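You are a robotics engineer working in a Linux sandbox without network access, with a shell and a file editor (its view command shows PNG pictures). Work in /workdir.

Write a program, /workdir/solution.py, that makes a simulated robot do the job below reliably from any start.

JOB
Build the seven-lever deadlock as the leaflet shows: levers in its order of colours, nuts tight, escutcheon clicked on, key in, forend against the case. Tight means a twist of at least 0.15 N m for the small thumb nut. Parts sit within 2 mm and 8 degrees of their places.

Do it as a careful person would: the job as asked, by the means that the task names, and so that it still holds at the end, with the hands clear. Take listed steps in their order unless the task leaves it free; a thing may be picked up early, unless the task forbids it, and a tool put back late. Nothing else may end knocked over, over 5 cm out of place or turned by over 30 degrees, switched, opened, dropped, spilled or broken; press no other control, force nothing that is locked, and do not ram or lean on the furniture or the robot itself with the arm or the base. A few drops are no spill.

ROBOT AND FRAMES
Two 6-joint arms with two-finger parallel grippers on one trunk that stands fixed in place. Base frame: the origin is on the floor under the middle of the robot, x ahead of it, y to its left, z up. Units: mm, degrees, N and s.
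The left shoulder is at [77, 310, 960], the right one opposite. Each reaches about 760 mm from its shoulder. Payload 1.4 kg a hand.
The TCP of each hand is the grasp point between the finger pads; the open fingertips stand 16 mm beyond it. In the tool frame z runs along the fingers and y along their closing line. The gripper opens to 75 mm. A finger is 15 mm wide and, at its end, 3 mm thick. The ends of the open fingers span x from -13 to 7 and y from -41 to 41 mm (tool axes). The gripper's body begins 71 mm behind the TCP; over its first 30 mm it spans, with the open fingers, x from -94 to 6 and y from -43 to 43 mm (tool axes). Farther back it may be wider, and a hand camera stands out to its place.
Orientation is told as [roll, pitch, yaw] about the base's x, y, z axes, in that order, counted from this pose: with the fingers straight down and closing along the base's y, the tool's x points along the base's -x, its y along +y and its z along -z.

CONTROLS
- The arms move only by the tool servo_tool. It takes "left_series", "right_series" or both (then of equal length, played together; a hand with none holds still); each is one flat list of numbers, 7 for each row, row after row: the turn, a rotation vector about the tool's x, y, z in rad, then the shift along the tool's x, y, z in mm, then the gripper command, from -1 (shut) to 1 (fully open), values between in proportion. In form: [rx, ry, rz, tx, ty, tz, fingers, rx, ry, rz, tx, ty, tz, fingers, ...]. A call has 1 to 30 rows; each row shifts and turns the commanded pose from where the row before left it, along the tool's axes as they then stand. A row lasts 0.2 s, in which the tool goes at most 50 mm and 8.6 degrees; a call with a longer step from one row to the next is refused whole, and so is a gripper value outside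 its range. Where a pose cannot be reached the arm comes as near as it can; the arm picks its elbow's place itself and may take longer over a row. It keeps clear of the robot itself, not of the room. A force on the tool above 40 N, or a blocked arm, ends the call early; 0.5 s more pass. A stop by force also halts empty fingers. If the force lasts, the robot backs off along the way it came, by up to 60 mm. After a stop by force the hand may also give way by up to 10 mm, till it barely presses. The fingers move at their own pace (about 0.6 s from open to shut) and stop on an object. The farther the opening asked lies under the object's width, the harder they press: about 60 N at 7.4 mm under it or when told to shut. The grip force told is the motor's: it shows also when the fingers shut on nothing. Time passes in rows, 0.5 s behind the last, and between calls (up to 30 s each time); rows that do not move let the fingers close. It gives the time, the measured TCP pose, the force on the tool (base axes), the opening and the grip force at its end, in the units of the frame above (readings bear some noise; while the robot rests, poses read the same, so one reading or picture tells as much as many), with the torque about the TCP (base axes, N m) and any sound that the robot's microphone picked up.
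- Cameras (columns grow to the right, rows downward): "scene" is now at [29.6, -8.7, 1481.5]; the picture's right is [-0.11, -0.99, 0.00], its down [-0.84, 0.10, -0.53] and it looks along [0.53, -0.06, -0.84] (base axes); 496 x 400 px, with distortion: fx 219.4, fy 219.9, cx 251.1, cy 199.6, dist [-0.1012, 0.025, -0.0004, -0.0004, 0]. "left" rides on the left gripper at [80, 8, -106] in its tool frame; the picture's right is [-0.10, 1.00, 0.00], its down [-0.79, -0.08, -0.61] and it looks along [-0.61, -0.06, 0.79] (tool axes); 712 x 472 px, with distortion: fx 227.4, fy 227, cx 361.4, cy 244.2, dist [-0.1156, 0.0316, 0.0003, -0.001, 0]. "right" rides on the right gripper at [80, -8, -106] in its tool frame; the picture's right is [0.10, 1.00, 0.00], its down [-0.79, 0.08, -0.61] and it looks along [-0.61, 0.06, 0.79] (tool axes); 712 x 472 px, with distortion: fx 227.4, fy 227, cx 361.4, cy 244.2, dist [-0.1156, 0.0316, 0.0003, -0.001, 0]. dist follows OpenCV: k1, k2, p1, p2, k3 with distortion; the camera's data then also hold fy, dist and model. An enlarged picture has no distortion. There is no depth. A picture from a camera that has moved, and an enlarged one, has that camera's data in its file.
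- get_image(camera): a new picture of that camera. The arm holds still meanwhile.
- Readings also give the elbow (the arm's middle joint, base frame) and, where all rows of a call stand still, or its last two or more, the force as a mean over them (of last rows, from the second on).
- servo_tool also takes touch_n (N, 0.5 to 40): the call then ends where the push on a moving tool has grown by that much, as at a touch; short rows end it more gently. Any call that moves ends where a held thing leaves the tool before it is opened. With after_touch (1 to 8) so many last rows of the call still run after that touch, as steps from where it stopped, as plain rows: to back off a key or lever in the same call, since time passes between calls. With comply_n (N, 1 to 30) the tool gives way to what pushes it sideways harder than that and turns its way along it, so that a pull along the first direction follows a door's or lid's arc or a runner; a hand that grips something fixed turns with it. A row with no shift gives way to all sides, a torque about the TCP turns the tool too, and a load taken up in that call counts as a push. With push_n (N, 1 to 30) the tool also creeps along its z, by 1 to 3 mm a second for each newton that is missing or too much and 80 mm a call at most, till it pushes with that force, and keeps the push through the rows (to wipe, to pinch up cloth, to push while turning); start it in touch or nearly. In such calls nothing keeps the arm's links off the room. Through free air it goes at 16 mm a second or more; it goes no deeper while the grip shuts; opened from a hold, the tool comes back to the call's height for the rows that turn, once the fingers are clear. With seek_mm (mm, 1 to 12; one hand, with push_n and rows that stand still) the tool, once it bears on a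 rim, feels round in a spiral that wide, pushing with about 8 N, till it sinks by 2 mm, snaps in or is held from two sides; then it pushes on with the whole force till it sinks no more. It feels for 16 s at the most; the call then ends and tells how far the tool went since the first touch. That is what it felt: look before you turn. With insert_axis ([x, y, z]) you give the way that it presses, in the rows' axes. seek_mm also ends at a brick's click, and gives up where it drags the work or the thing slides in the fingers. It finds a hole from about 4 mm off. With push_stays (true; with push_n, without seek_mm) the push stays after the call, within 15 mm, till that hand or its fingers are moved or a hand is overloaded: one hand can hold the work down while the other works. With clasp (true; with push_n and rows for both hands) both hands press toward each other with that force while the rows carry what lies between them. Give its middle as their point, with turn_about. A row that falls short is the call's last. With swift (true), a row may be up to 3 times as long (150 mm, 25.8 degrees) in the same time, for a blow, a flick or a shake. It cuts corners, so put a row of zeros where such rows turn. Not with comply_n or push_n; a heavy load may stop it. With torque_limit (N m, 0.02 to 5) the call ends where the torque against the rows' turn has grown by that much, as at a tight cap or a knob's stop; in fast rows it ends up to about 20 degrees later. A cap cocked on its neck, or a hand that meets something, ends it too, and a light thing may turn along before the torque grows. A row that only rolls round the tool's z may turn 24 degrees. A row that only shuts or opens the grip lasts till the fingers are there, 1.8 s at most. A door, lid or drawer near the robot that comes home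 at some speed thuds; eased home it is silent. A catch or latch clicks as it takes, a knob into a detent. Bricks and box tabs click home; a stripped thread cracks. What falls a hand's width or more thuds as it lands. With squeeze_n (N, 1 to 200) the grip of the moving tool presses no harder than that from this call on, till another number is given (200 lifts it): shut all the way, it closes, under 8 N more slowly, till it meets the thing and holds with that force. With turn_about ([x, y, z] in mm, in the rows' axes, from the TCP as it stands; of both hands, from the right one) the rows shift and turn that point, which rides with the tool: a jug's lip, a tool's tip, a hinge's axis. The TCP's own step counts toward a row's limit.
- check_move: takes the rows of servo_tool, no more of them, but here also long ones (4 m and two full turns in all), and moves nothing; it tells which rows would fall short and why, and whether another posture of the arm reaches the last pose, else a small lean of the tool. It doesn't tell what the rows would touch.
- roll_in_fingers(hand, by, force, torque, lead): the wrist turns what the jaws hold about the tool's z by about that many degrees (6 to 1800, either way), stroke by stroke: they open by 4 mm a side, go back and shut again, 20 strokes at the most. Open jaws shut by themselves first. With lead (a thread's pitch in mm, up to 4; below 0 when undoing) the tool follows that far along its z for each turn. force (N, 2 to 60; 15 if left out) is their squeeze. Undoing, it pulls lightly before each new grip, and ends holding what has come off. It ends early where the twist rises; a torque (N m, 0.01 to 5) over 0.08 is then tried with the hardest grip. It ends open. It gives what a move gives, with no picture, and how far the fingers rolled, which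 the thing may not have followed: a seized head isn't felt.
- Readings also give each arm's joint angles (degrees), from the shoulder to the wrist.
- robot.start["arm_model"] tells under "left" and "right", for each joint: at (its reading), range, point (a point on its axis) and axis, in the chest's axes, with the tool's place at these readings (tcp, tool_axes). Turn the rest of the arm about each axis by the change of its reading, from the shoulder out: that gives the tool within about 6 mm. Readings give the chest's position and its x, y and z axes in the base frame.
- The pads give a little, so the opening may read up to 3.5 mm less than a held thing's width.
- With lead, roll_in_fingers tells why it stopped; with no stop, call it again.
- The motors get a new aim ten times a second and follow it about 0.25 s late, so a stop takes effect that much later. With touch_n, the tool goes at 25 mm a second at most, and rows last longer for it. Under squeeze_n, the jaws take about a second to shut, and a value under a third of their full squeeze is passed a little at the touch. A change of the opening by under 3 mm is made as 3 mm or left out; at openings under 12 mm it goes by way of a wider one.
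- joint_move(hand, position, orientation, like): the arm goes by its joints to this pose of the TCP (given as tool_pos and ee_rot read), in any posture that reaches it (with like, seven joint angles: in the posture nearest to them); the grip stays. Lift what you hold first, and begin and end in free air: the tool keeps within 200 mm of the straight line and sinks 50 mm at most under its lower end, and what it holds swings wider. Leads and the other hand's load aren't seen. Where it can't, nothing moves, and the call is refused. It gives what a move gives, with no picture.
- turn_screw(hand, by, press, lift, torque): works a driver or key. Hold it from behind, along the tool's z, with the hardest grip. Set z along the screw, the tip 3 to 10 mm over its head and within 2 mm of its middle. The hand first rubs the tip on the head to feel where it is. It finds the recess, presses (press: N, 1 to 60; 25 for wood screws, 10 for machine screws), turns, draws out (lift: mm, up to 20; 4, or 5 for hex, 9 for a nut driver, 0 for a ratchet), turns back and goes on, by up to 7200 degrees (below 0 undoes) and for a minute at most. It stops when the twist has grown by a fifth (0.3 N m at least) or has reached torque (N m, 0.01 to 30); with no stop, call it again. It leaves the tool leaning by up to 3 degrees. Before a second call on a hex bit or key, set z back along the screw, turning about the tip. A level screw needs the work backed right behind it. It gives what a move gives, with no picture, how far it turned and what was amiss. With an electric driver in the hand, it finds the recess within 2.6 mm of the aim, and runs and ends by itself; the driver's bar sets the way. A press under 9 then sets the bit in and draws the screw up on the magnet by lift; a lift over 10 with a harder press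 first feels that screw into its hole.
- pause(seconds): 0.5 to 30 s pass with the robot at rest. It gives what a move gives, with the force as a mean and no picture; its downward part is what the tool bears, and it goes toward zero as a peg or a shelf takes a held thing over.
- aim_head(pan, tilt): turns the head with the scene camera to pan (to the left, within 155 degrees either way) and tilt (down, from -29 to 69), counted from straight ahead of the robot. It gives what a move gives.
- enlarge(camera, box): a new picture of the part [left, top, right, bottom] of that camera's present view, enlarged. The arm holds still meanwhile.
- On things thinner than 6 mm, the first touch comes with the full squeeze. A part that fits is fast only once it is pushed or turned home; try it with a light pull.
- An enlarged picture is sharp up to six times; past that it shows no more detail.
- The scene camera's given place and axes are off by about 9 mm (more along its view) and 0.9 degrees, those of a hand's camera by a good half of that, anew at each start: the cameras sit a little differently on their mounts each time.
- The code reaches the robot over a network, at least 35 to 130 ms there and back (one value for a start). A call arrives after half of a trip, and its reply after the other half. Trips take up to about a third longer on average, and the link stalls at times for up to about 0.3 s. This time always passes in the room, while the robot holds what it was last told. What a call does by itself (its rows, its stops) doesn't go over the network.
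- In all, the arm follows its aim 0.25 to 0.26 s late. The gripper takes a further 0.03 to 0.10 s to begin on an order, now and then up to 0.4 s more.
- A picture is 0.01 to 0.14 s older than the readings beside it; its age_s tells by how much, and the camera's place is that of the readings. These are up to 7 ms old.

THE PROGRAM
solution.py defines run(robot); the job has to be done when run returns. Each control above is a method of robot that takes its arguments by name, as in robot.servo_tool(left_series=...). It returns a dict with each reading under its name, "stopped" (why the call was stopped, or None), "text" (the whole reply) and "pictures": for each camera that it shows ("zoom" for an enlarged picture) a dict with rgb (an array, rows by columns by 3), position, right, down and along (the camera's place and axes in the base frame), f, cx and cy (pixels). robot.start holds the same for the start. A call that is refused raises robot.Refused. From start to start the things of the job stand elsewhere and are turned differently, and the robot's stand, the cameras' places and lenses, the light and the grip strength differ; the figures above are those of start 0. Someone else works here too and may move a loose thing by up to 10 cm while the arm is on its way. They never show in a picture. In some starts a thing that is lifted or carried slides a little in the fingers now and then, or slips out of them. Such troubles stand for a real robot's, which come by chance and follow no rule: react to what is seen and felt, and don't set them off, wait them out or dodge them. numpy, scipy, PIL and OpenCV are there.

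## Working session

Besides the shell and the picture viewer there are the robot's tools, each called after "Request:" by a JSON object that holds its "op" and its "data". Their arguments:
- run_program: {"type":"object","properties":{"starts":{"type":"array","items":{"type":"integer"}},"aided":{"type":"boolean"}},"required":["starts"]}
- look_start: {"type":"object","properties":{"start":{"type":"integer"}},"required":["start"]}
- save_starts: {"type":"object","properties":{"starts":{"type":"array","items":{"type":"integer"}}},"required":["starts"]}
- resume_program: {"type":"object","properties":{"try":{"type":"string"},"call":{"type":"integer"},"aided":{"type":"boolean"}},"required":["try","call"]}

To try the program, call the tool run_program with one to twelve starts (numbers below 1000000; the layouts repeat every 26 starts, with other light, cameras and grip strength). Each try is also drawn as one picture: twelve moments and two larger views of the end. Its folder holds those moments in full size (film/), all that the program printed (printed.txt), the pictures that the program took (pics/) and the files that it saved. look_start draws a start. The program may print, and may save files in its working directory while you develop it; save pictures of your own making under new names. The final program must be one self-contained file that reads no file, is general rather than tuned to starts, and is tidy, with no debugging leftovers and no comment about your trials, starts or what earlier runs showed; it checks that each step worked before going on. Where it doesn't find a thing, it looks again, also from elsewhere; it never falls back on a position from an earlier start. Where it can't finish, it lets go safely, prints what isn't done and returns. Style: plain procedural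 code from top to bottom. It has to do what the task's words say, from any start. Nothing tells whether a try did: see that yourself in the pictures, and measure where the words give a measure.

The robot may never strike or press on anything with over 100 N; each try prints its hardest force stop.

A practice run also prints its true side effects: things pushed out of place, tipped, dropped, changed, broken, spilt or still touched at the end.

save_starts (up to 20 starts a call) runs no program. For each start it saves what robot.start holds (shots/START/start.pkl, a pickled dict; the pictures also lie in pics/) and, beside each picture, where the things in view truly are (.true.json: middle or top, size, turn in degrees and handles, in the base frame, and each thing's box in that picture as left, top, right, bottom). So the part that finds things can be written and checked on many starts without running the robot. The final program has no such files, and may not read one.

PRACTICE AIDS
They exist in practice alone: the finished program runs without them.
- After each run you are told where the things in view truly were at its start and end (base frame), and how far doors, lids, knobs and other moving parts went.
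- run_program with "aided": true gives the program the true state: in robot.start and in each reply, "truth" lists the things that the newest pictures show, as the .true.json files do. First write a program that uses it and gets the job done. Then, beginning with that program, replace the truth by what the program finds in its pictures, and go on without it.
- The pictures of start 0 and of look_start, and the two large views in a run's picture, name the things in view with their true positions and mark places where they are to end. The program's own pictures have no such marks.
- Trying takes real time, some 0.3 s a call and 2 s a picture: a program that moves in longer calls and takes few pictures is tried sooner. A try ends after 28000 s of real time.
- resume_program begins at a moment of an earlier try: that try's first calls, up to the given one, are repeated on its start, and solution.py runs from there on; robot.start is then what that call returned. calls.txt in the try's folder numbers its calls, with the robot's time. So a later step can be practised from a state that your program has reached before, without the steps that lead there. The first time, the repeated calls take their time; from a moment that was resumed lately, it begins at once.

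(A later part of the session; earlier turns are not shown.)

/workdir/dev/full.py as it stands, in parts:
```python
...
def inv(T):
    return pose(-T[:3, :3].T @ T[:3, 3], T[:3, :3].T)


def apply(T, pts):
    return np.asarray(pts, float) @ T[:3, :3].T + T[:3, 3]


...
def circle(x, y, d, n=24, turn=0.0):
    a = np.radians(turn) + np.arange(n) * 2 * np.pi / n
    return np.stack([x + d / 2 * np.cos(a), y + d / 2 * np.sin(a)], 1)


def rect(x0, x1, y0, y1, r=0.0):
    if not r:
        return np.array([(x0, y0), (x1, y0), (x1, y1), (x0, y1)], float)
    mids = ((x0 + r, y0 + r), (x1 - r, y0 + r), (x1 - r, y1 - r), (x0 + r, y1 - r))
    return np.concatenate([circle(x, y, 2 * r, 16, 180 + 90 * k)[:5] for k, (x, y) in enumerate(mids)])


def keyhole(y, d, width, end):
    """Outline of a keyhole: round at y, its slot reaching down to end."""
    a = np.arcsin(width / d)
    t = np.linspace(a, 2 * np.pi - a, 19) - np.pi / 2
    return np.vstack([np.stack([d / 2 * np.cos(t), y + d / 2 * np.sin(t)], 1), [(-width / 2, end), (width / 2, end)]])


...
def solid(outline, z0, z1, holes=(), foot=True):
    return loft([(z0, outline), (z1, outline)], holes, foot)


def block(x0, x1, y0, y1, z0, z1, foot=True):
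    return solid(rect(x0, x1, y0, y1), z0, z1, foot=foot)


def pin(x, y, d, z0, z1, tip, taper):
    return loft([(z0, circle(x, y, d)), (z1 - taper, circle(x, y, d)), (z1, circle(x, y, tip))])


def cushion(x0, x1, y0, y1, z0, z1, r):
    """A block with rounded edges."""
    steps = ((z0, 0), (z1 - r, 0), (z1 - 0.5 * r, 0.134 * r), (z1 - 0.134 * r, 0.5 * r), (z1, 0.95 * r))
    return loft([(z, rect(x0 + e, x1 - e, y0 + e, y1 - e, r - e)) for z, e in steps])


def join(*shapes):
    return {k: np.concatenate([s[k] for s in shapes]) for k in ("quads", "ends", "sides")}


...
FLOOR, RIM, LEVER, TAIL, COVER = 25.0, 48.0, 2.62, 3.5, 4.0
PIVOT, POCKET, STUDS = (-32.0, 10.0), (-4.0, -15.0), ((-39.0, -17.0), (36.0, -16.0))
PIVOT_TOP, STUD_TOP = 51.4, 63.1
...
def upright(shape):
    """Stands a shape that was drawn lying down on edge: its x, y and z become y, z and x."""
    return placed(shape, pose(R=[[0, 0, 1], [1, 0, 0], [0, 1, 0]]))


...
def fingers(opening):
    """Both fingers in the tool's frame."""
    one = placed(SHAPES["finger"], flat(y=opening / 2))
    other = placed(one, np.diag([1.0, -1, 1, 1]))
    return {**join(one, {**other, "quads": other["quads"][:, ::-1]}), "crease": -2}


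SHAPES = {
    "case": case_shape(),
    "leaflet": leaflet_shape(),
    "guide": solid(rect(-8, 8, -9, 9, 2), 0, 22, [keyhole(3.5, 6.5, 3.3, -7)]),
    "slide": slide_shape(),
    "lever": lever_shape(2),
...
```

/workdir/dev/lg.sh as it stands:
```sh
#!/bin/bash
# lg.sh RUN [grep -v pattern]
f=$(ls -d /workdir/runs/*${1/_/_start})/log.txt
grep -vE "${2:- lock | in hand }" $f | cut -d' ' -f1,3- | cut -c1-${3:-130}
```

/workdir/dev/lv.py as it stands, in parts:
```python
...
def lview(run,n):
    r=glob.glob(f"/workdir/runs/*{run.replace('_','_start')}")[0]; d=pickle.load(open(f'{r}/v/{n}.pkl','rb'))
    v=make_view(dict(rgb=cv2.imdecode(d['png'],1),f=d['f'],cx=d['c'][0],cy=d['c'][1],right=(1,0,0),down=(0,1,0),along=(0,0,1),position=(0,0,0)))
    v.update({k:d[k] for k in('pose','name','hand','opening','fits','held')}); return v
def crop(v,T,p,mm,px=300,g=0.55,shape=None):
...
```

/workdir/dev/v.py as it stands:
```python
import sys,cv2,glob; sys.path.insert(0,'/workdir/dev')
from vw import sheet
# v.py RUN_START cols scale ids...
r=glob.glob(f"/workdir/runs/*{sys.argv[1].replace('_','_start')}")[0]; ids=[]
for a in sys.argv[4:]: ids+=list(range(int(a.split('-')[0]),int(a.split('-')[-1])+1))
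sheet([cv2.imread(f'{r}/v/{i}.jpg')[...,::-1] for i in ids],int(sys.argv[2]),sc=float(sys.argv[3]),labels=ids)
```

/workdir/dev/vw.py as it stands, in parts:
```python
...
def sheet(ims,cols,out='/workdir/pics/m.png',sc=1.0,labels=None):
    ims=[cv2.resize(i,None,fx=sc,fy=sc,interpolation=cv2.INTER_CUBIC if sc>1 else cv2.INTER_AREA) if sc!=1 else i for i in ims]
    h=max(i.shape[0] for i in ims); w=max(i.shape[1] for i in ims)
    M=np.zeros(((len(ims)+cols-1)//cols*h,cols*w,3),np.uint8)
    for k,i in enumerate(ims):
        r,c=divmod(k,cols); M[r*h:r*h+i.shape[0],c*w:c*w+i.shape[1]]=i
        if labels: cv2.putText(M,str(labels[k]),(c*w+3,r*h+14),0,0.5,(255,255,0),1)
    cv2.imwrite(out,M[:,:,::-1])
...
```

```bash
cd /workdir; dev/lg.sh 26_7 'CHECK|locate' 130 | sed -n 1,200p | awk '/plan guide/{p=1} p' | head -50
```

```text
55 v17 plan guide right [-0.4 0.0 28.0|180.0 -0.0 0.0] 0.00 0.00 36.00 None
57 v18 plan guide right [-0.4 -1.4 26.6|-172.0 0.0 -0.0] 6.40 0.00 36.18 None
63 v19 at grip [-0.9 -0.3 0.6|0.1 -0.3 0.4]
64 v19 gripped 17.10 18.18
66 v20 in hand guide 0.61 [-0.8 -0.2 0.8|1.6 -1.0 4.0]
69 v21 lock 0.68 [-1.0 0.9 -0.9|-0.3 -0.2 0.2]
69 v21 in hand guide 0.62 [0.0 0.3 -0.1|0.2 -0.1 -0.0]
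71 v22 lock 0.67 [1.3 1.1 0.4|-0.1 -0.1 -0.3]
71 v22 in hand guide 0.71 [-0.1 -0.1 -0.1|0.1 0.0 -0.1]
71 v22 peck 0 1.24 [-1.0 -1.6 4.8|0.0 0.2 0.3]
73 v23 lock 0.66 [-0.1 0.1 -0.2|-0.0 -0.0 -0.0]
73 v23 in hand guide 0.64 [-0.1 -0.1 -0.0|-0.2 0.0 -0.0]
73 v23 peck 1 -0.75 [1.0 -1.4 2.8|-0.2 0.0 0.3]
75 v24 lock 0.66 [0.2 0.1 -0.1|0.0 -0.0 -0.0]
75 v24 in hand guide 0.61 [0.1 -0.3 0.1|-0.3 -0.1 0.0]
75 v24 peck 2 1.33 [-0.0 -1.2 4.9|-0.5 -0.2 -0.4]
77 v25 lock 0.64 [-0.6 -0.2 0.0|0.0 -0.0 0.0]
77 v25 in hand guide 0.60 [0.0 0.4 0.0|0.2 0.1 0.1]
77 v25 peck 3 1.35 [-0.2 2.0 5.0|0.1 0.1 0.1]
79 v26 lock 0.65 [0.4 0.1 -0.2|-0.0 0.0 0.1]
79 v26 in hand guide 0.64 [-0.0 0.0 -0.1|0.1 0.0 0.0]
79 v26 peck 4 1.31 [-1.3 0.5 4.9|0.0 -0.2 0.0]
81 v27 lock 0.66 [-0.1 0.1 0.2|0.0 0.0 -0.0]
81 v27 in hand guide 0.64 [-0.1 -0.1 -0.1|-0.1 0.1 -0.0]
81 v27 peck 5 -0.73 [1.0 -1.5 2.9|-0.4 -0.1 0.2]
83 v28 lock 0.64 [-0.0 -0.2 -0.3|0.0 0.0 -0.0]
83 v28 in hand guide 0.58 [0.0 0.3 0.1|0.2 0.0 -0.1]
83 v28 peck 6 1.23 [-1.1 1.3 4.8|0.2 -0.0 -0.3]
85 v29 lock 0.65 [-0.1 0.1 0.2|-0.0 0.0 0.0]
85 v29 in hand guide 0.62 [-0.2 0.0 -0.1|0.2 0.1 -0.0]
85 v29 peck 7 -0.70 [0.9 -0.4 2.9|0.0 0.0 -0.2]
87 v30 lock 0.63 [0.1 -0.3 0.0|-0.0 -0.0 0.0]
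87 v30 in hand guide 0.62 [0.1 0.1 -0.0|0.3 -0.0 -0.1]
87 v30 peck 8 0.98 [-0.8 1.2 4.6|0.1 -0.1 0.0]
89 v31 lock 0.65 [0.3 0.2 -0.0|0.0 -0.0 0.0]
89 v31 in hand guide 0.66 [0.1 -0.3 0.1|-0.4 -0.2 -0.1]
89 v31 peck 9 1.09 [-0.1 -1.1 4.7|-0.7 -0.3 -0.0]
91 v32 lock 0.65 [-0.6 -0.4 0.3|0.0 0.0 0.0]
91 v32 in hand guide 0.61 [-0.1 0.3 -0.0|0.2 0.0 0.0]
91 v32 peck 10 -0.68 [1.0 0.1 2.9|0.1 -0.2 -0.0]
93 v33 lock 0.63 [0.5 0.2 -0.3|0.0 0.0 -0.1]
93 v33 in hand guide 0.62 [0.0 0.0 -0.0|0.2 0.0 -0.0]
93 v33 peck 11 1.02 [-1.0 0.9 4.6|0.2 0.1 -0.1]
95 v34 lock 0.65 [0.0 0.3 0.1|-0.0 -0.0 0.0]
95 v34 in hand guide 0.68 [-0.1 0.1 -0.0|0.2 -0.0 -0.1]
95 v34 peck 12 1.00 [-2.1 -0.1 4.6|0.1 -0.0 -0.1]
97 v35 lock 0.64 [0.1 -0.2 -0.2|-0.0 -0.0 0.0]
97 v35 in hand guide 0.63 [-0.1 0.1 -0.1|0.3 0.1 -0.0]
97 v35 peck 13 -0.81 [0.9 -0.3 2.8|0.3 0.2 -0.2]
99 v36 lock 0.64 [-0.2 0.3 0.4|0.0 0.0 -0.0]
```

```bash
cd /workdir; dev/lg.sh 26_8 'CHECK|locate' 130 | awk '/^246 /{p=1} p' | head -42
```

```text
246 v71 lock 0.61 [0.1 0.5 -0.0|-0.1 -0.1 -0.1]
246 v71 seated lever 0.85 0.85 [0.0 -0.4 0.0|0.6 0.3 -0.2]
246 v71 plan lever left [-0.0 -3.8 14.6|-122.0 122.0 10.7] 0.40 1.38 75 None
250 v72 at grip [0.4 -1.0 0.7|0.1 0.1 -0.1]
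251 v72 gripped 61.10 62.00
253 v73 in hand lever 0.65 [0.2 1.0 1.1|-0.8 -0.1 0.3]
255 v74 lock 0.60 [-0.2 -0.4 0.3|-0.8 -0.1 -0.1]
255 v74 in hand lever 0.66 [0.0 -0.1 0.1|-0.2 0.1 0.1]
257 v75 lock 0.63 [-1.7 0.6 -0.1|-0.3 -0.0 0.2]
257 v75 in hand lever 0.63 [-0.0 0.0 -0.0|0.3 0.2 -0.0]
257 v75 peck 0 0.41 [1.9 -1.1 7.6|0.7 0.2 -0.5]
259 v76 lock 0.62 [-0.6 0.5 0.3|-0.1 0.0 0.1]
259 v76 in hand lever 0.67 [0.0 -0.1 0.1|0.2 -0.0 -0.0]
259 v76 peck 1 -1.83 [0.4 -0.4 5.4|0.2 0.1 0.1]
261 v77 lock 0.61 [0.3 -0.2 -0.3|-0.0 0.0 -0.0]
261 v77 in hand lever 0.67 [0.0 0.1 -0.1|0.0 0.1 0.1]
261 v77 peck 2 -1.75 [-0.1 -0.2 5.4|-0.1 -0.1 0.0]
263 v78 lock 0.61 [-0.0 -0.0 -0.4|-0.1 -0.0 -0.0]
263 v78 in hand lever 0.65 [0.1 0.2 -0.2|-0.1 0.1 -0.1]
263 v78 peck 3 0.22 [0.3 2.0 7.4|0.1 0.2 0.1]
265 v79 lock 0.61 [-0.1 -0.1 0.6|-0.0 0.0 -0.0]
265 v79 in hand lever 0.66 [-0.0 0.1 -0.1|-0.0 0.0 0.0]
265 v79 peck 4 0.17 [0.5 1.5 7.4|0.3 -0.1 -0.2]
267 v80 lock 0.61 [0.1 -0.2 -0.4|0.1 0.0 0.0]
267 v80 in hand lever 0.63 [-0.1 -0.1 0.2|-0.0 0.0 -0.0]
267 v80 peck 5 0.23 [0.4 -2.1 7.4|-0.1 0.1 -0.1]
269 v81 lock 0.62 [-0.1 -0.0 -0.1|-0.1 -0.1 -0.0]
269 v81 in hand lever 0.66 [-0.0 -0.1 0.1|-0.1 0.1 -0.1]
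269 v81 peck 6 0.33 [-0.1 1.4 7.5|0.3 0.1 -0.1]
271 v82 lock 0.61 [0.4 -0.2 0.1|-0.0 0.1 -0.1]
271 v82 in hand lever 0.62 [-0.0 -0.0 0.1|0.0 -0.1 -0.0]
271 v82 peck 7 0.52 [-0.1 -1.9 7.7|-0.1 -0.2 0.2]
273 v83 lock 0.62 [-0.2 0.6 -0.0|0.1 -0.0 0.0]
273 v83 in hand lever 0.68 [0.0 -0.0 0.0|0.1 0.0 0.0]
273 v83 peck 8 -1.60 [0.3 -0.2 5.6|-0.3 0.4 0.1]
275 v84 lock 0.60 [-0.1 0.0 0.2|-0.1 -0.1 0.0]
275 v84 in hand lever 0.67 [0.1 0.3 -0.3|0.1 0.1 -0.1]
275 v84 peck 9 0.16 [0.3 2.7 7.3|0.3 0.2 -0.3]
277 v85 lock 0.61 [0.4 -0.6 -0.3|0.0 0.1 -0.1]
277 v85 in hand lever 0.67 [-0.0 0.1 -0.0|0.0 -0.1 0.1]
277 v85 peck 10 -1.98 [-0.0 0.3 5.2|0.1 -0.2 0.3]
279 v86 lock 0.60 [-0.2 0.2 0.4|-0.0 -0.1 0.0]
```

```bash
cd /workdir; for r in runs/02[456]_*; do echo "== $r"; awk '/plan guide/{p=1} /seated guide/{exit} p' $r/log.txt | grep -E "peck|sink|before|gripped" | head -14 | cut -d' ' -f4- | sed 's/|.*//; s/peck //; s/gripped//' | tr '\n' ';' | cut -c1-420; echo; done; python3 dev/v.py 26_7 3 0.8 19 20 22 23 24 27
```

```text
== runs/024_start0
 15.20 16.00;0 0.76 [-0.4 -0.5 4.8;1 0.67 [0.6 0.7 4.7;2 0.69 [-0.2 1.0 4.7;3 0.64 [0.4 1.1 4.6;4 -2.78 [0.0 -1.5 1.2;sink 0 1.22 1.11 1.34 (-2.80 -1.30 1.80);before release 0 (1.11 1.34);

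== runs/024_start4
 15.30 16.00;0 0.65 [-1.1 -1.6 4.6;1 -2.83 [0.2 -1.1 1.2;before release 0 (1.17 1.07);

== runs/024_start5
 15.30 16.00;0 0.48 [-0.2 -0.3 4.5;1 0.97 [-0.3 0.5 5.0;2 -2.39 [-0.4 -0.7 1.6;sink 0 1.61 1.38 0.90 (0.70 0.00 3.60);sink 1 1.38 1.36 1.00 (-2.80 0.60 3.20);sink 2 1.36 1.74 0.94 (-0.40 -0.40 0.30);0 1.22 [-1.9 -1.6 5.2;1 1.25 [0.7 0.6 5.2;2 -2.22 [-0.2 -1.2 1.8;sink 0 1.78 1.61 1.17 (1.50 -0.70 4.50);sink 1 1.61 1.62 1.05 (-2.20 -0.10 0.70);sink 2 1.62 1.40 1.21 (-4.40 2.60 3.00);0 2.36 [-1.9 0.1 6.4;

== runs/025_start0
 15.40 16.00;0 0.67 [1.9 -1.1 4.3;1 0.50 [-0.6 1.7 4.1;2 -0.32 [0.2 -1.6 3.3;3 0.43 [-0.7 0.8 4.0;4 0.49 [-0.7 0.6 4.1;5 0.41 [-0.1 2.4 4.0;6 0.30 [0.7 0.8 3.9;7 -3.04 [0.4 -1.7 0.6;before release 0 (0.56 1.71);

== runs/025_start4
 15.30 16.00;0 0.64 [-0.2 -2.1 4.2;1 -2.91 [0.1 -1.0 0.7;before release 0 (0.69 1.06);

== runs/026_start1
 15.40 16.00;0 -0.26 [0.3 -0.4 3.3;1 -0.19 [-0.4 -0.3 3.4;2 -2.94 [-0.2 -0.4 0.7;before release 0 (0.66 0.47);

== runs/026_start10
 15.60 16.00;0 0.42 [-0.8 -0.5 4.0;1 0.29 [-0.8 0.2 3.9;2 0.30 [-0.8 0.5 3.9;3 0.54 [1.3 0.5 4.1;4 0.29 [-0.8 -0.3 3.9;5 -3.02 [0.4 -1.7 0.6;before release 0 (0.58 1.77);

== runs/026_start12
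 17.40 18.00;0 0.01 [-0.4 -1.0 3.6;1 0.00 [-0.7 -0.6 3.6;2 -0.14 [0.1 0.7 3.5;3 -0.09 [-0.3 1.1 3.5;4 -0.56 [0.7 0.1 3.0;5 0.01 [-0.7 -0.0 3.6;6 0.00 [-1.0 0.4 3.6;7 0.11 [1.4 -0.8 3.7;8 -0.82 [0.6 0.7 2.8;9 -0.12 [-1.3 0.7 3.5;10 -0.41 [0.5 -0.0 3.2;11 -2.73 [0.8 0.2 0.9;before release 0 (0.87 0.80);

== runs/026_start5
 15.30 16.00;0 0.71 [0.2 -1.9 4.3;1 -1.92 [0.2 -0.1 1.7;2 0.69 [-0.2 0.9 4.3;3 -2.76 [-0.3 -0.4 0.8;before release 0 (0.84 0.57);

== runs/026_start6
 17.30 18.00;0 0.13 [0.1 -0.4 3.7;1 0.08 [0.0 0.7 3.7;2 -2.69 [-0.2 -0.2 0.9;before release 0 (0.91 0.30);

== runs/026_start7
 17.10 18.18;0 1.24 [-1.0 -1.6 4.8;1 -0.75 [1.0 -1.4 2.8;2 1.33 [-0.0 -1.2 4.9;3 1.35 [-0.2 2.0 5.0;4 1.31 [-1.3 0.5 4.9;5 -0.73 [1.0 -1.5 2.9;6 1.23 [-1.1 1.3 4.8;7 -0.70 [0.9 -0.4 2.9;8 0.98 [-0.8 1.2 4.6;9 1.09 [-0.1 -1.1 4.7;10 -0.68 [1.0 0.1 2.9;11 1.02 [-1.0 0.9 4.6;12 1.00 [-2.1 -0.1 4.6;

== runs/026_start8
 15.20 16.00;0 0.54 [-1.5 -2.3 4.1;1 -0.42 [0.1 -0.9 3.2;2 -0.12 [1.0 -0.5 3.5;3 0.33 [-2.3 1.6 3.9;4 -3.28 [-0.2 -1.0 0.3;before release 0 (0.32 1.00);

== runs/026_start9
 17.30 18.00;0 1.51 [-0.5 -0.3 5.1;1 0.33 [-0.7 1.3 3.9;2 0.66 [0.5 -0.8 4.3;3 0.62 [0.0 -0.9 4.2;4 -2.83 [1.0 0.6 0.8;before release 0 (0.77 1.16);
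```

View /workdir/pics/m.png

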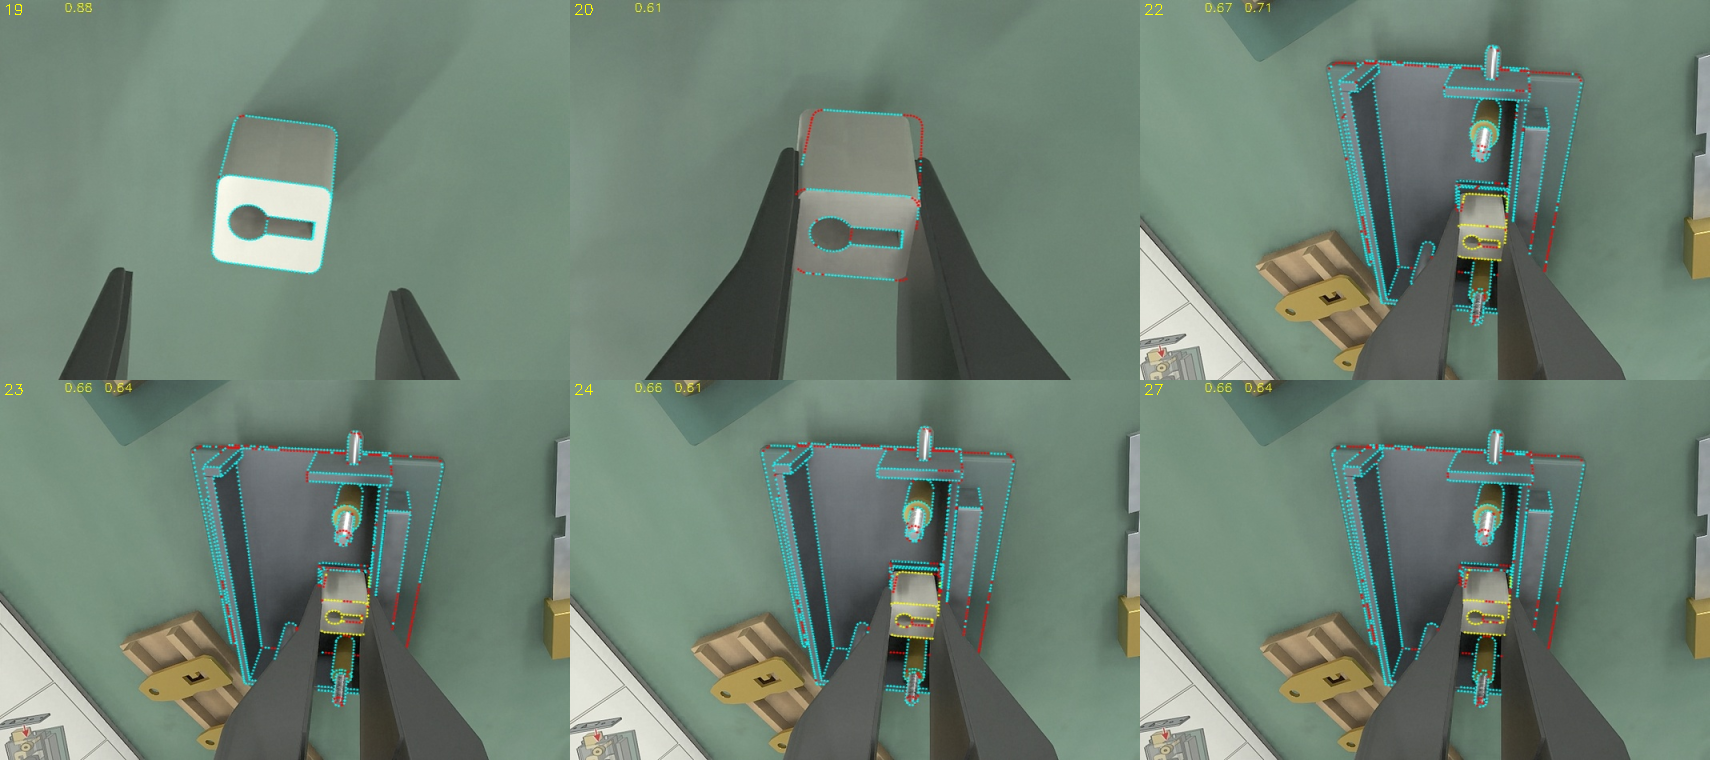

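```bash
cd /workdir/dev; cat c9.py lv.py
```

```text
from lv import *
from dbg import calibrate as cal
def G(p): return type('P',(),p)
case=[t for t in pickle.load(open('../runs/023_start4/cp_171.pkl','rb'))[0]['things'] if t.kind=='case'][0].pose
def build(p):
    g=G(p); x,y=POCKET
    esc=placed(solid(rect(-g.a,g.a,-g.b,g.b,g.r),g.z0,g.z1,[keyhole(3.4,6.55,3.3,-7.2)]),flat(x+g.dx,y+g.dy))
    cov=solid(rect(-50,50,-29,29,2),g.c0,g.c1); cov={**cov,'quads':cov['quads'][:0]}
    nut=placed(join(loft([(g.n1,circle(0,0,20.3,48)),(g.n2,circle(0,0,19.95,48))],[circle(0,0,5.4)]),solid(circle(0,0,12),52,g.n1)),flat(*STUDS[0]))
    return join(SHAPES['case'],placed(SHAPES['slide'],flat(13.5,10,25)),placed(SHAPES['guide'],flat(x,y,25)),esc,cov,nut,placed(solid(rect(-g.pa,g.pa,-g.pb,g.pb,1.5),g.p0,g.z0),flat(x,y)))
par=dict(pa=7,pb=9,p0=49,a=10.8,b=13.3,r=6.7,z0=53,z1=61.5,dx=0,dy=0,c0=48,c1=52,n1=54.75,n2=63)
obs=[]
for n in (94,103,104,105,106):
    v=lview('23_4',n); scr=apply(inv(v['pose'])@v['hand'],fingers(v['opening'])['quads'])
    if n>94: scr=np.concatenate([scr,apply(inv(v['pose'])@case@flat(-4,-11.55,25),SHAPES['key']['quads'])])
    obs.append([v,inv(v['pose'])@case,scr])
sh=cal(build,par,list(par),obs,iters=(4,4,3,2,1.5,1,1),spread=(.4,.4,1,2,2,2))
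sheet([crop(o[0],o[1],(-12,-15,54),36,600,shape=sh) for o in (obs[1],obs[2],obs[4])],3)
import pickle,glob,cv2,numpy as np,sys
sys.path.insert(0,'/workdir/dev')
from dbg import *
from parts import *
import full as F
def lview(run,n):
    r=glob.glob(f"/workdir/runs/*{run.replace('_','_start')}")[0]; d=pickle.load(open(f'{r}/v/{n}.pkl','rb'))
    v=make_view(dict(rgb=cv2.imdecode(d['png'],1),f=d['f'],cx=d['c'][0],cy=d['c'][1],right=(1,0,0),down=(0,1,0),along=(0,0,1),position=(0,0,0)))
    v.update({k:d[k] for k in('pose','name','hand','opening','fits','held')}); return v
def crop(v,T,p,mm,px=300,g=0.55,shape=None):
    P=apply(T,p); uv=pixels(v,P); k=px/(2*mm*v['f']/P[2])
    M=np.array([[k,0,px/2-k*uv[0]],[0,k,px/2-k*uv[1]]]); im=cv2.warpAffine(v['rgb'],M,(px,px),flags=cv2.INTER_CUBIC)
    lo,hi=np.percentile(im,(0.5,97)); im=(255*np.clip((im-lo)/(hi-lo),0,1)**0.8).astype(np.uint8)
    if shape is not None:
        X,_=edge_points(shape,*outline(v,shape,T,step=max(5/k,1)))
        for q in pixels(v,apply(T,X))*k+M[:,2]: cv2.circle(im,(int(q[0]*16),int(q[1]*16)),10,(255,0,0),-1,cv2.LINE_AA,4)
    return im
```

```bash
cd /workdir/dev; grep -n "def calibrate" -A26 dbg.py; cat > c10.py <<'EOF'
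from lv import *
from dbg import calibrate as cal
import re
def G(p): return type('P',(),p)
def build(p):
    g=G(p); x,y=POCKET
    return solid(rect(-g.a,g.a,-g.b,g.b,g.r),0,g.h,[keyhole(g.ky,g.kd,g.kw,g.ke)])
par=dict(a=8,b=9,r=2,h=22,ky=3.5,kd=6.5,kw=3.3,ke=-7)
obs=[]
for r in sorted(glob.glob('../runs/02[456]_*')):
    for l in open(r+'/log.txt'):
        if ' locate guide' in l:
            n=int(l.split()[2][1:]); v=lview(r.split('/')[-1].replace('_start','_'),n)
            obs.append([v,max(v['fits'],key=lambda f:f[2])[1],None])
print(len(obs))
sh=cal(build,par,[k for k in par if k!='a'],obs,iters=(2,1.5,1,1,1),spread=(.4,.4,1,2,2,3))
for o in obs: print((o[0]['pose']@o[1])[2,3].round(1),end=' ')
EOF
python3 c10.py
```

```text
13:def calibrate(build,par,free,obs,iters=(6,4,3,2,1.5,1.2,1,1),sig=1.5,spread=(5,5,5,10,10,10)):
14-    """obs: list of [view,T,screens(,key)]; adjusts par (dict) in place"""
15-    p0=dict(par); keys={o[3] if len(o)>3 else None for o in obs}; pri=[o[1] for o in obs]
16-    mk=lambda p:{k:(build(p) if k is None else build(p,k)) for k in keys}
17-    for reach in iters:
18-        SH=mk(par); SHS=[mk({**par,k:par[k]+0.01}) for k in free]
19-        H=np.diag([1/sig**2]*len(free)); b=np.array([(p0[k]-par[k])/sig**2 for k in free])
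20-        for o,pr in zip(obs,pri):
21-            v,T,scr=o[:3]; key=o[3] if len(o)>3 else None; sh=SH[key]
22-            T,s=refine(v,sh,T,pr,spread,scr,(reach,)); o[1]=T
23-            e,pt=outline(v,sh,T,scr); X,al=edge_points(sh,e,pt)
24-            if len(X)<20: continue
25-            P,uv,n=project_edges(v,T,X,al); off,w=nearest_edges(v,uv,n,reach); w=w/(4*reach**2)
26-            J=edge_jacobian(v,T,P,n,np.zeros(3))
27-            K=np.stack([((pixels(v,apply(T,edge_points(s2[key],e,pt)[0]))-uv)*n).sum(1)/0.01 for s2 in SHS],1)
28-            A=np.linalg.inv(J.T@(J*w[:,None])+np.diag(1/np.array(spread,float)**2)); B=J.T@(K*w[:,None])
29-            H=H+K.T@(K*w[:,None])-B.T@A@B; b=b+K.T@(w*off)-B.T@A@(J.T@(w*off))
30-        d=np.linalg.solve(H,b)
31-        for k,x in zip(free,d): par[k]+=x
32-    sd=np.sqrt(np.diag(np.linalg.inv(H)))
33-    SH=mk(par)
34-    for o in obs:
35-        o[1],s=refine(o[0],SH[o[3] if len(o)>3 else None],o[1],o[1],spread,o[2],(1.5,1,1)); print(round(s,2),end=' ')
36-    print(); print(', '.join(f'{k}={par[k]:.2f}'+(f'({s:.1f})' if s>0.15 else '') for k,s in zip(free,sd)))
37-    return SH.get(None,SH)
38-def pnp(view,X,uv):
39-    K=np.array([[view['f'],0,view['c'][0]],[0,view['f'],view['c'][1]],[0,0,1]])
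15
0.89 0.94 0.88 0.88 0.94 0.88 0.87 0.9 0.9 0.86 0.92 0.94 0.94 0.95 0.93 
b=9.00, r=2.03, h=22.18, ky=3.47, kd=6.47, kw=3.25, ke=-6.90
740.6 737.2 740.9 741.0 737.5 738.6 735.4 735.5 740.2 740.4 742.3 738.1 738.9 738.0 738.8 
```

```bash
cd /workdir/dev; cat > c11.py <<'EOF'
from lv import *
from dbg import calibrate as cal
def G(p): return type('P',(),p)
def build(p):
    g=G(p); x,y=g.x,g.y
    wall = [(-50, -29), (-47.24, -29), (-47.24, 26.24), (47.24, 26.24), (47.24, 23.57), (50, 23.57), (50, 29), (-50, 29)]
    return join(cushion(-65.9, 43.4, -51.27, 51.27, -0.5, 7.6, 2.15),
                block(-41.87, 31.84, -38.6, -29.35, 7, 28.9), block(-41.87, 31.84, 29.35, 38.6, 7, 28.9),
                block(-46, 37.5, -28.1, 28.1, 7, 21.8), block(-50, 50, -29, 29, 21.8, g.fl),
                solid(wall, g.fl, 47.6), block(-47.24, 47.24, -29, -26.24, g.fl, 33.5), block(47.24, 50, -29, -3.4, g.fl, 47.6),
                solid(rect(x - g.oa, x + g.oa, y - g.ob, y + g.ob), g.fl, g.top, [rect(x - g.ia, x + g.ia, y - g.ib, y + g.ib)]),
                pin(*PIVOT, 6, g.fl, PIVOT_TOP, 4.16, 1.92), upright(pin(-16.8, 35.5, 4, 50, 59, 2.4, 1.6)),
                *[solid(circle(*stud, 9.07), g.fl, RIM) for stud in STUDS], *[pin(*stud, 5, RIM, STUD_TOP, 3, 1.2) for stud in STUDS])
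par=dict(x=-4,y=-15,fl=25,top=29,oa=9.6,ob=10.6,ia=8.9,ib=9.9)
obs=[]; n0=len(SHAPES['case']['ends'])
for r in sorted(glob.glob('../runs/026_*')):
    for n in range(8,18):
        v=lview(r.split('/')[-1].replace('_start','_'),n)
        f=[f for f in v['fits'] if f[0]==n0]
        if f and f[0][2]>0.6 and v['hand'] is not None: obs.append([v,f[0][1],apply(inv(v['pose'])@v['hand'],fingers(v['opening'])['quads'])])
obs=obs[::2]
print(len(obs))
sh=cal(build,par,list(par),obs,iters=(2,1.5,1,1),spread=(.4,.4,1,2,2,3))
sheet([crop(o[0],o[1],(-4,-15,28),18,420,shape=s) for s in (None,sh) for o in obs[1:13:3]],4)
EOF
python3 c11.py
```

```text
11
0.67 0.67 0.62 0.66 0.6 0.65 0.7 0.64 0.67 0.63 0.68 
x=-3.97, y=-14.92, fl=24.72, top=27.84, oa=9.90, ob=11.25, ia=8.56, ib=9.25
```

View /workdir/pics/m.png

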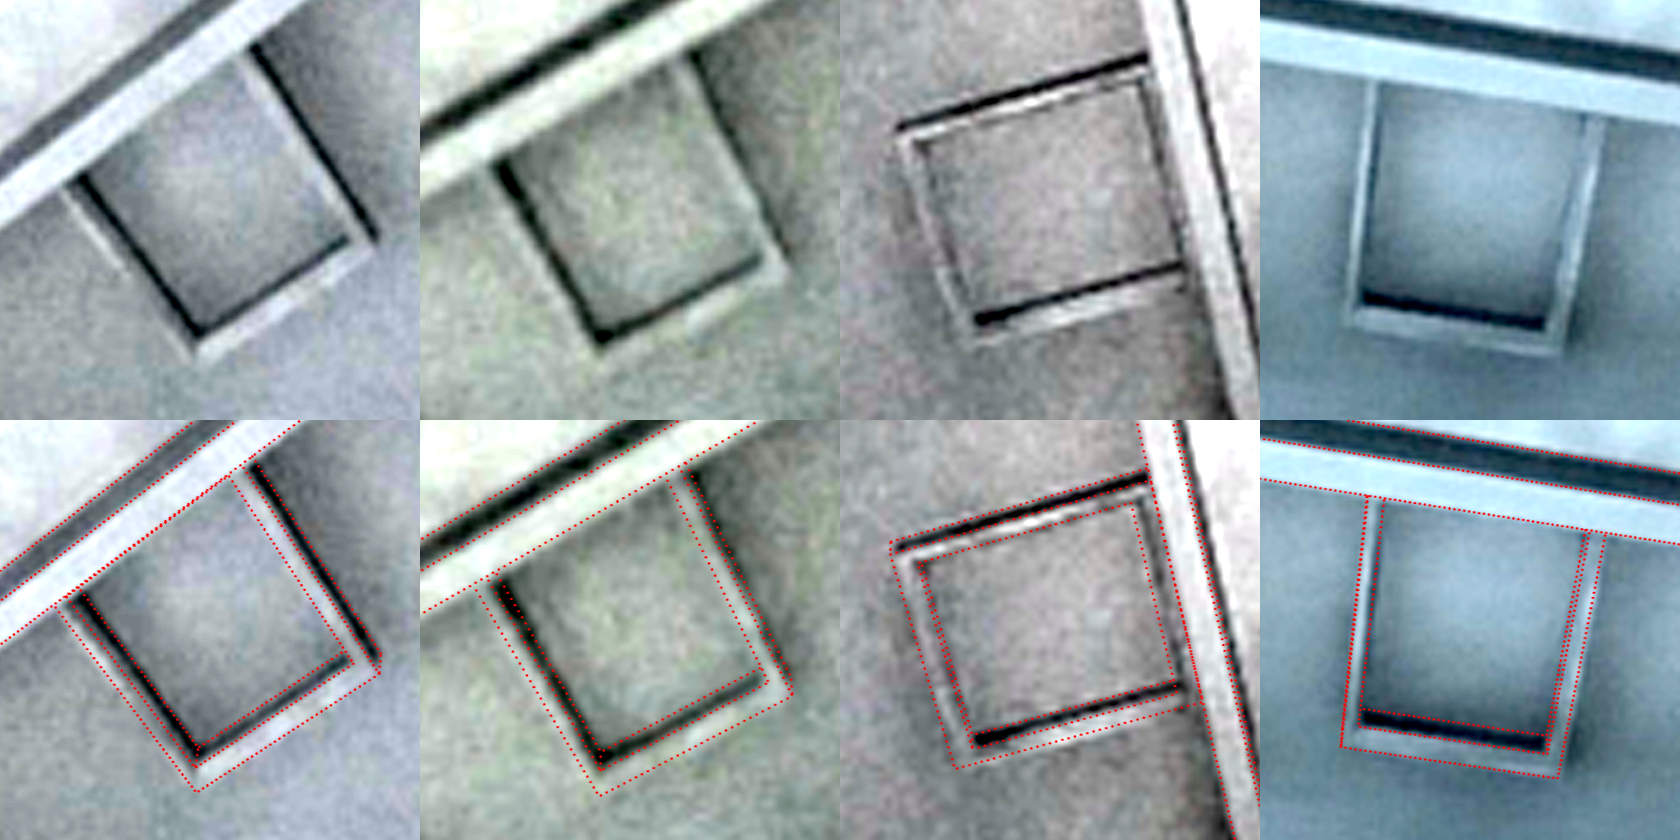

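```bash
cd /workdir; dev/lg.sh 26_1 'CHECK| lock ' 120 | awk '/plan escut/{p=1} p' | grep -v "in hand" | head -34; dev/lg.sh 26_12 'CHECK| lock |in hand' 120 | awk '/plan escut/{p=1} /seated escut/{exit} p' | tail -7;  dev/lg.sh 26_5 'CHECK| lock |in hand' 120 | awk '/plan slide/{p=1} p' | head -16
```

```text
529 v118 plan escutcheon right [0.0 0.4 23.0|127.3 -127.3 -0.0] 0.00 0.00 39.60 None
532 v119 locate escutcheon (0.68 0.53) [3.0 -1.8 -2.0|0.1 -0.0 5.4]
536 v119 at grip [1.1 -0.3 0.1|0.0 0.1 0.0]
537 v119 gripped 21.10 21.60
543 v122 peck 0 -1.08 [1.1 -3.3 2.9|0.2 -0.8 0.4]
545 v123 peck 1 -1.23 [-0.7 2.2 2.8|0.6 -0.2 -0.1]
547 v124 peck 2 -1.66 [-0.3 -0.4 2.3|0.1 0.0 0.1]
548 v124 press [ -0.  -0. -14.] (-0.20 -0.60 12.50) [ 1.2 -0.9 -5.9] 0
550 v125 pressed 14 0 (1.15 1.80)
551 v125 press [ -0.  -0. -21.] (-0.60 1.10 18.90) [-0.4  0.7 -5.8] 0
553 v126 pressed 21 0 (0.60 1.89)
554 v126 press [ -0.  -0. -29.] (-0.50 -0.40 26.70) [-0.7 -1.8 -8.6] 0
556 v127 pressed 29 0 (2.57 2.14)
560 v129 peck 0 1.85 [1.2 -2.2 5.9|-0.0 -0.3 0.1]
562 v130 peck 1 -0.95 [-1.1 0.9 3.1|0.1 -0.3 0.0]
564 v131 peck 2 -0.93 [0.2 -0.2 3.1|0.2 0.1 -0.0]
565 v131 press [ -0.  -0. -14.] (-0.10 2.50 14.70) [-0.3 -0.3 -3.6] 0
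567 v132 pressed 14 0 (2.97 1.71)
568 v132 press [ -0.  -0. -21.] (-0.90 -1.30 19.70) [-1.4 -0.2 -5.9] 0
570 v133 pressed 21 0 (5.55 6.07)
571 v133 press [ -0.  -0. -29.] (-1.40 1.30 26.60) [ -1.8  -2.  -12.5] 0
573 v134 pressed 29 0 (2.80 4.08)
577 v136 peck 0 1.96 [-1.7 -1.1 6.0|0.1 -0.3 0.3]
579 v137 peck 1 -1.67 [0.1 -0.2 2.3|0.1 -0.4 -0.2]
580 v137 press [ -0.  -0. -14.] (-1.90 -0.70 14.00) [-0.5 -0.1 -3.2] 0
582 v138 pressed 14 0 (0.04 0.86)
583 v138 press [ -0.  -0. -21.] (-2.00 -1.20 20.00) [-1.  -0.6 -6.3] 0
585 v139 pressed 21 0 (0.07 1.02)
586 v139 press [ -0.  -0. -29.] (0.20 0.90 28.10) [-2.  -2.1 -9.5] 0
588 v140 pressed 29 0 (2.55 3.12)
592 v142 peck 0 -1.51 [0.4 -2.1 2.5|-0.0 -0.3 0.3]
594 v143 peck 1 -1.39 [-0.9 -0.8 2.6|-0.1 -0.6 0.1]
596 v144 peck 2 -3.86 [-0.3 0.5 0.1|-0.1 0.1 0.1]
597 v144 press [ -0.  -0. -14.] (-1.80 -0.10 15.30) [-0.6  0.  -4.4] 0
549 v123 peck 1 -1.09 [0.9 -0.2 2.9|0.2 0.3 -0.1]
551 v124 peck 2 -1.35 [0.8 0.3 2.7|-0.1 0.1 -0.0]
553 v125 peck 3 -3.43 [-1.2 0.6 0.6|-0.0 0.2 0.2]
554 v125 ! servo_tool None heard: snap
554 v125 press [ -0.  -0. -14.] (-0.50 -0.10 13.20) [-1.7 -1.  -5.2] 1
556 v126 pressed 14 1 (-0.81 0.89)
556 v126 before release 0 (-0.81 0.89)
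80 v25 plan slide right [-4.2 -2.5 27.3|-120.1 122.6 26.6] 9.98 0.00 22.95 None
83 v26 locate slide (0.69) [-1.8 3.9 -1.8|-0.1 0.6 -0.1]
85 v26 at grip [-0.3 0.4 -0.9|0.3 -0.2 0.0]
86 v26 gripped 4.20 4.95
93 v29 peck 0 -3.78 [8.8 -8.3 22.6|-2.1 0.4 1.9]
95 v30 peck 1 -2.16 [8.5 -12.0 24.2|-1.6 2.3 0.4]
97 v31 peck 2 -1.97 [8.5 -12.8 24.4|0.0 2.3 -0.4]
99 v32 peck 3 -3.51 [19.6 -14.3 22.9|-0.4 -1.6 1.3]
100 v32 sink 0 22.89 19.95 25.40 (0.20 -1.30 13.80)
101 v32 sink 1 19.95 20.14 25.30 (0.50 -0.60 12.70)
102 v32 sink 2 20.14 19.76 24.81 (0.00 -0.10 10.40)
106 v34 peck 0 -3.91 [16.9 -13.1 22.5|-2.1 -1.3 -0.0]
108 v35 peck 1 -3.91 [11.4 -14.6 22.5|-1.4 -1.1 0.4]
109 v35 sink 0 22.49 22.16 17.83 (-0.70 -0.60 11.10)
110 v35 sink 1 22.16 22.11 17.00 (-1.00 -0.70 8.30)
111 v35 sink 2 22.11 21.73 17.85 (0.10 0.70 8.00)
```

```bash
cd /workdir; dev/lg.sh 26_5 'CHECK' 120 | awk '/plan slide/{p=1} p' | sed -n 5,14p;  dev/lg.sh 26_1 'CHECK| lock ' 120 | awk '/plan escut/{p=1} p' | grep "in hand" | head -14 | cut -d' ' -f2,6- | tr '\n' ';'; python3 dev/v.py 26_5 3 0.7 26 27 29; cp pics/m.png pics/a.png;  python3 dev/v.py 26_1 3 0.7 120 124 126 127 138 144; python3 -c "
import cv2,numpy as np
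cv2.imwrite('pics/m.png',np.vstack([cv2.imread('pics/a.png'),cv2.imread('pics/m.png')]))"
```

```text
88 v27 in hand slide 0.49 [-1.9 2.0 -1.5|0.5 2.7 -4.1]
91 v28 lock 0.61 [-1.1 0.2 2.9|-0.2 -0.2 0.3]
91 v28 in hand slide 0.58 [-0.5 -0.5 -1.0|1.3 2.1 1.8]
93 v29 lock 0.65 [4.0 -4.4 -2.1|-0.1 -0.3 0.2]
93 v29 in hand slide 0.61 [-0.4 0.3 0.1|0.7 1.7 2.1]
93 v29 peck 0 -3.78 [8.8 -8.3 22.6|-2.1 0.4 1.9]
95 v30 lock 0.63 [1.0 -1.2 2.5|0.3 -0.0 -0.2]
95 v30 in hand slide 0.73 [-0.5 -1.2 1.2|-0.1 2.8 0.9]
95 v30 peck 1 -2.16 [8.5 -12.0 24.2|-1.6 2.3 0.4]
97 v31 lock 0.63 [1.6 -0.6 -0.1|0.1 -0.1 0.0]
v120 0.70 [0.0 0.7 -0.7|1.2 0.1 -0.1];v121 0.61 [0.0 0.3 -0.5|0.3 -0.1 0.3];v122 0.62 [0.1 0.2 -0.2|0.4 -0.3 0.1];v123 0.61 [-0.0 0.2 -0.2|0.3 -0.1 -0.1];v124 0.62 [-0.0 0.1 -0.1|0.1 -0.1 -0.2];v125 0.37 [-0.1 0.8 0.2|-0.2 -0.1 -0.3];v126 0.35 [0.0 0.2 -0.0|-0.2 -0.0 -0.3];v127 0.37 [-0.0 0.3 0.3|-0.1 0.0 -0.1];v128 0.32 [-0.0 0.2 -0.5|-0.2 0.1 -0.0];v129 0.32 [-0.0 0.2 -0.5|-0.3 0.0 -0.1];v130 0.34 [0.0 0.2 -0.5|-0.2 0.1 -0.1];v131 0.33 [-0.0 0.1 -0.2|-0.1 -0.0 -0.1];v132 0.33 [-0.0 0.0 -0.2|-0.1 0.1 0.0];v133 0.31 [-0.0 0.1 -0.4|-0.3 0.1 -0.1];
```

View /workdir/pics/m.png

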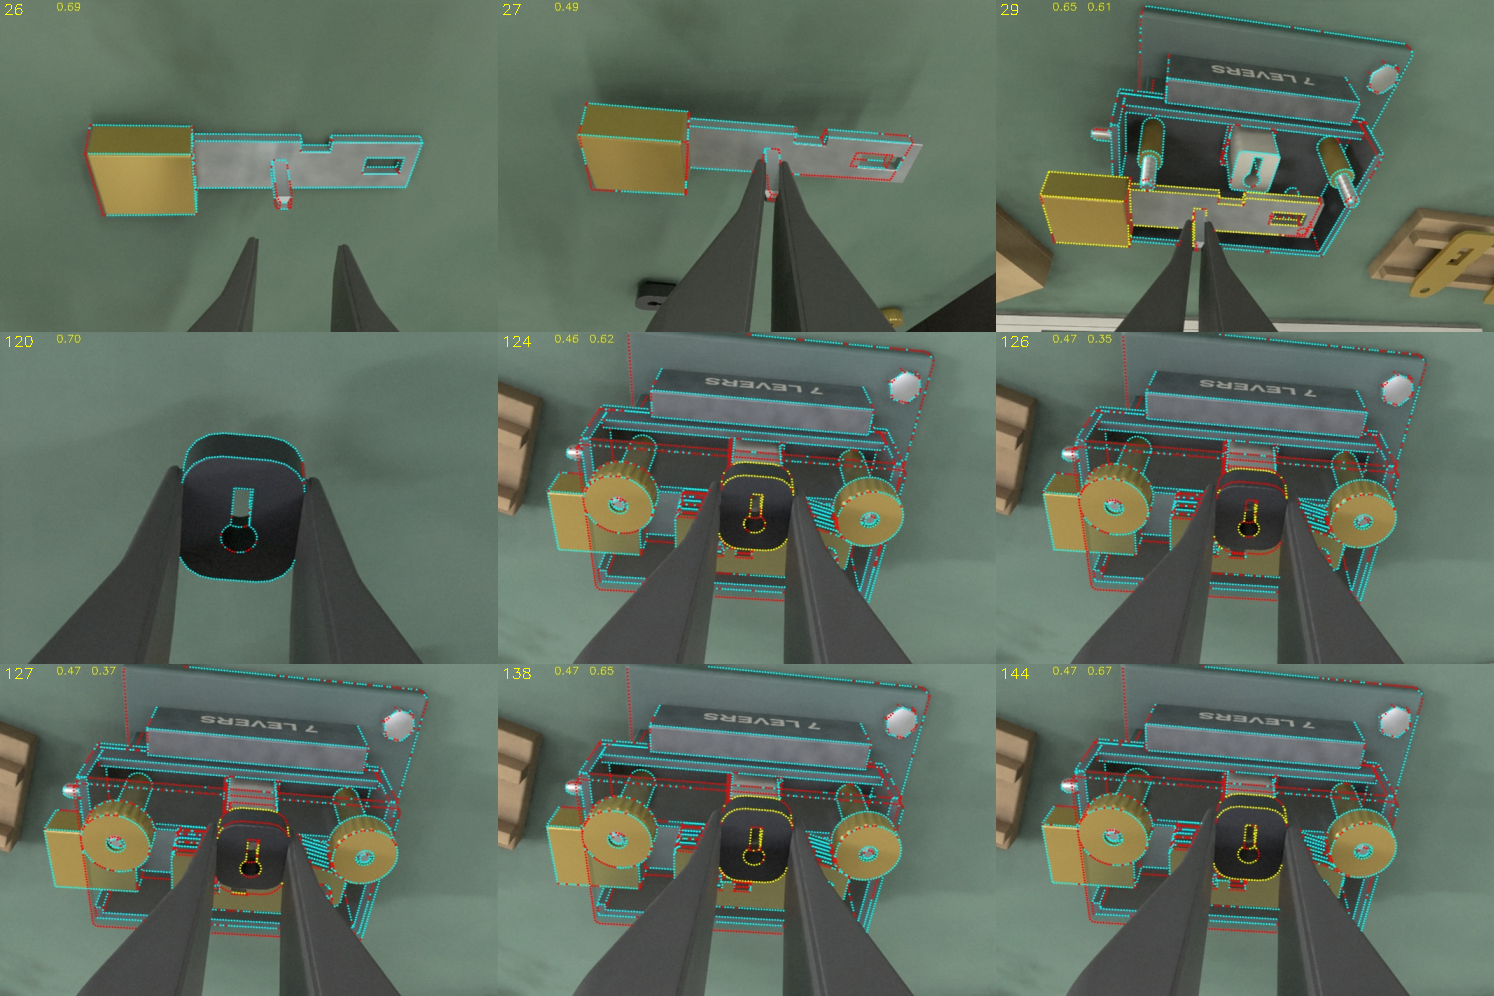

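```bash
cd /workdir; dev/lg.sh 26_10 'CHECK| lock |in hand' 120 | awk '/^269 /{p=1} p' | grep peck | head -8 | cut -d' ' -f4-8 | tr '\n' ';'; for s in 6 9 10 12; do echo; echo == $s; dev/lg.sh 26_$s 'CHECK| lock |in hand' 150 | awk '/plan nut/{p=1} /plan esc/{exit} p' | grep -E "stroke|height|nip|!|before" | head -17 | cut -d' ' -f2- | tr '\n' ';'; done
```

```text
0 -0.40 [1.2 -2.1 6.8|-1.5;1 -1.47 [-0.2 1.3 5.7|-0.0;2 -0.29 [2.0 0.5 6.9|0.1;3 -0.10 [0.8 -0.0 7.1|0.2;4 -1.35 [-0.3 0.3 5.8|0.6;5 -1.21 [0.7 -0.2 6.0|0.3;6 -1.28 [0.5 -0.1 5.9|0.5;7 -1.20 [0.7 -0.2 6.0|0.6;
== 6
v93 before release 5.00 (4.52 0.40);v94 stroke right 20 [527.5 -25.3 810.1|-115.4 88.5 47.8];v95 height 5.09 (149.00);v96 height 4.58 (-135.00);v97 height 4.27 (-57.00);v98 height 3.18 (18.00);v99 height 3.16 (99.00);v100 height 2.19 (173.00);v101 height 1.43 (-111.00);v102 height 0.90 (-29.00);v103 height 0.32 (169.00);v104 height 0.35 (165.00);v104 nip -44.05 0.16 0.18 19.50 (142.00);v104 nip -44.00 0.15 0.44 19.50 (140.00);v104 nip -43.92 0.19 0.21 19.50 (139.00);v104 nip -43.84 0.25 0.21 19.50 (138.00);v104 nip -44.49 0.08 0.21 19.50 (137.00);
== 9
v102 before release 5.00 (6.51 2.49);v103 stroke left 25 [484.6 18.6 811.7|-83.3 144.3 11.0];v104 height 5.00 (-64.00);v105 height 5.00 (62.00);v106 height 5.00 (93.00);v107 height 5.00 (-125.00);v108 height 5.00 (-119.00);
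== 10
v138 before release 5.00 (4.55 2.12);v139 stroke left 21 [519.9 27.3 811.0|-56.1 135.5 17.7];v140 height 4.78 (67.00);v141 height 4.44 (171.00);v142 height 4.34 (129.00);v143 height 3.78 (-161.00);v144 height 2.88 (-83.00);v145 height 2.60 (171.00);v146 height 2.48 (-175.00);v147 height 2.72 (-74.00);v148 height 2.63 (68.00);
== 12
v95 before release 5.00 (4.86 0.21);v96 stroke left 25 [460.0 85.4 811.0|118.7 -135.3 -0.0];v97 height 5.72 (6.00);v98 height 5.20 (8.00);v99 height 4.18 (9.00);v100 height 3.91 (9.00);v101 height 2.13 (11.00);v102 height 1.52 (12.00);v103 height 1.02 (28.00);v104 height 0.95 (26.00);v104 nip -43.64 0.21 0.18 19.40 (3.00);v104 nip -42.94 0.29 0.28 19.10 (2.00);v109 before release 5.00 (4.13 0.91);v110 stroke right 25 [462.3 8.5 811.7|-159.8 66.2 21.0];v111 height 4.72 (2.00 -82.00);v112 height 4.00 (2.00 -78.00);v113 height 3.39 (2.00 -76.00);
```

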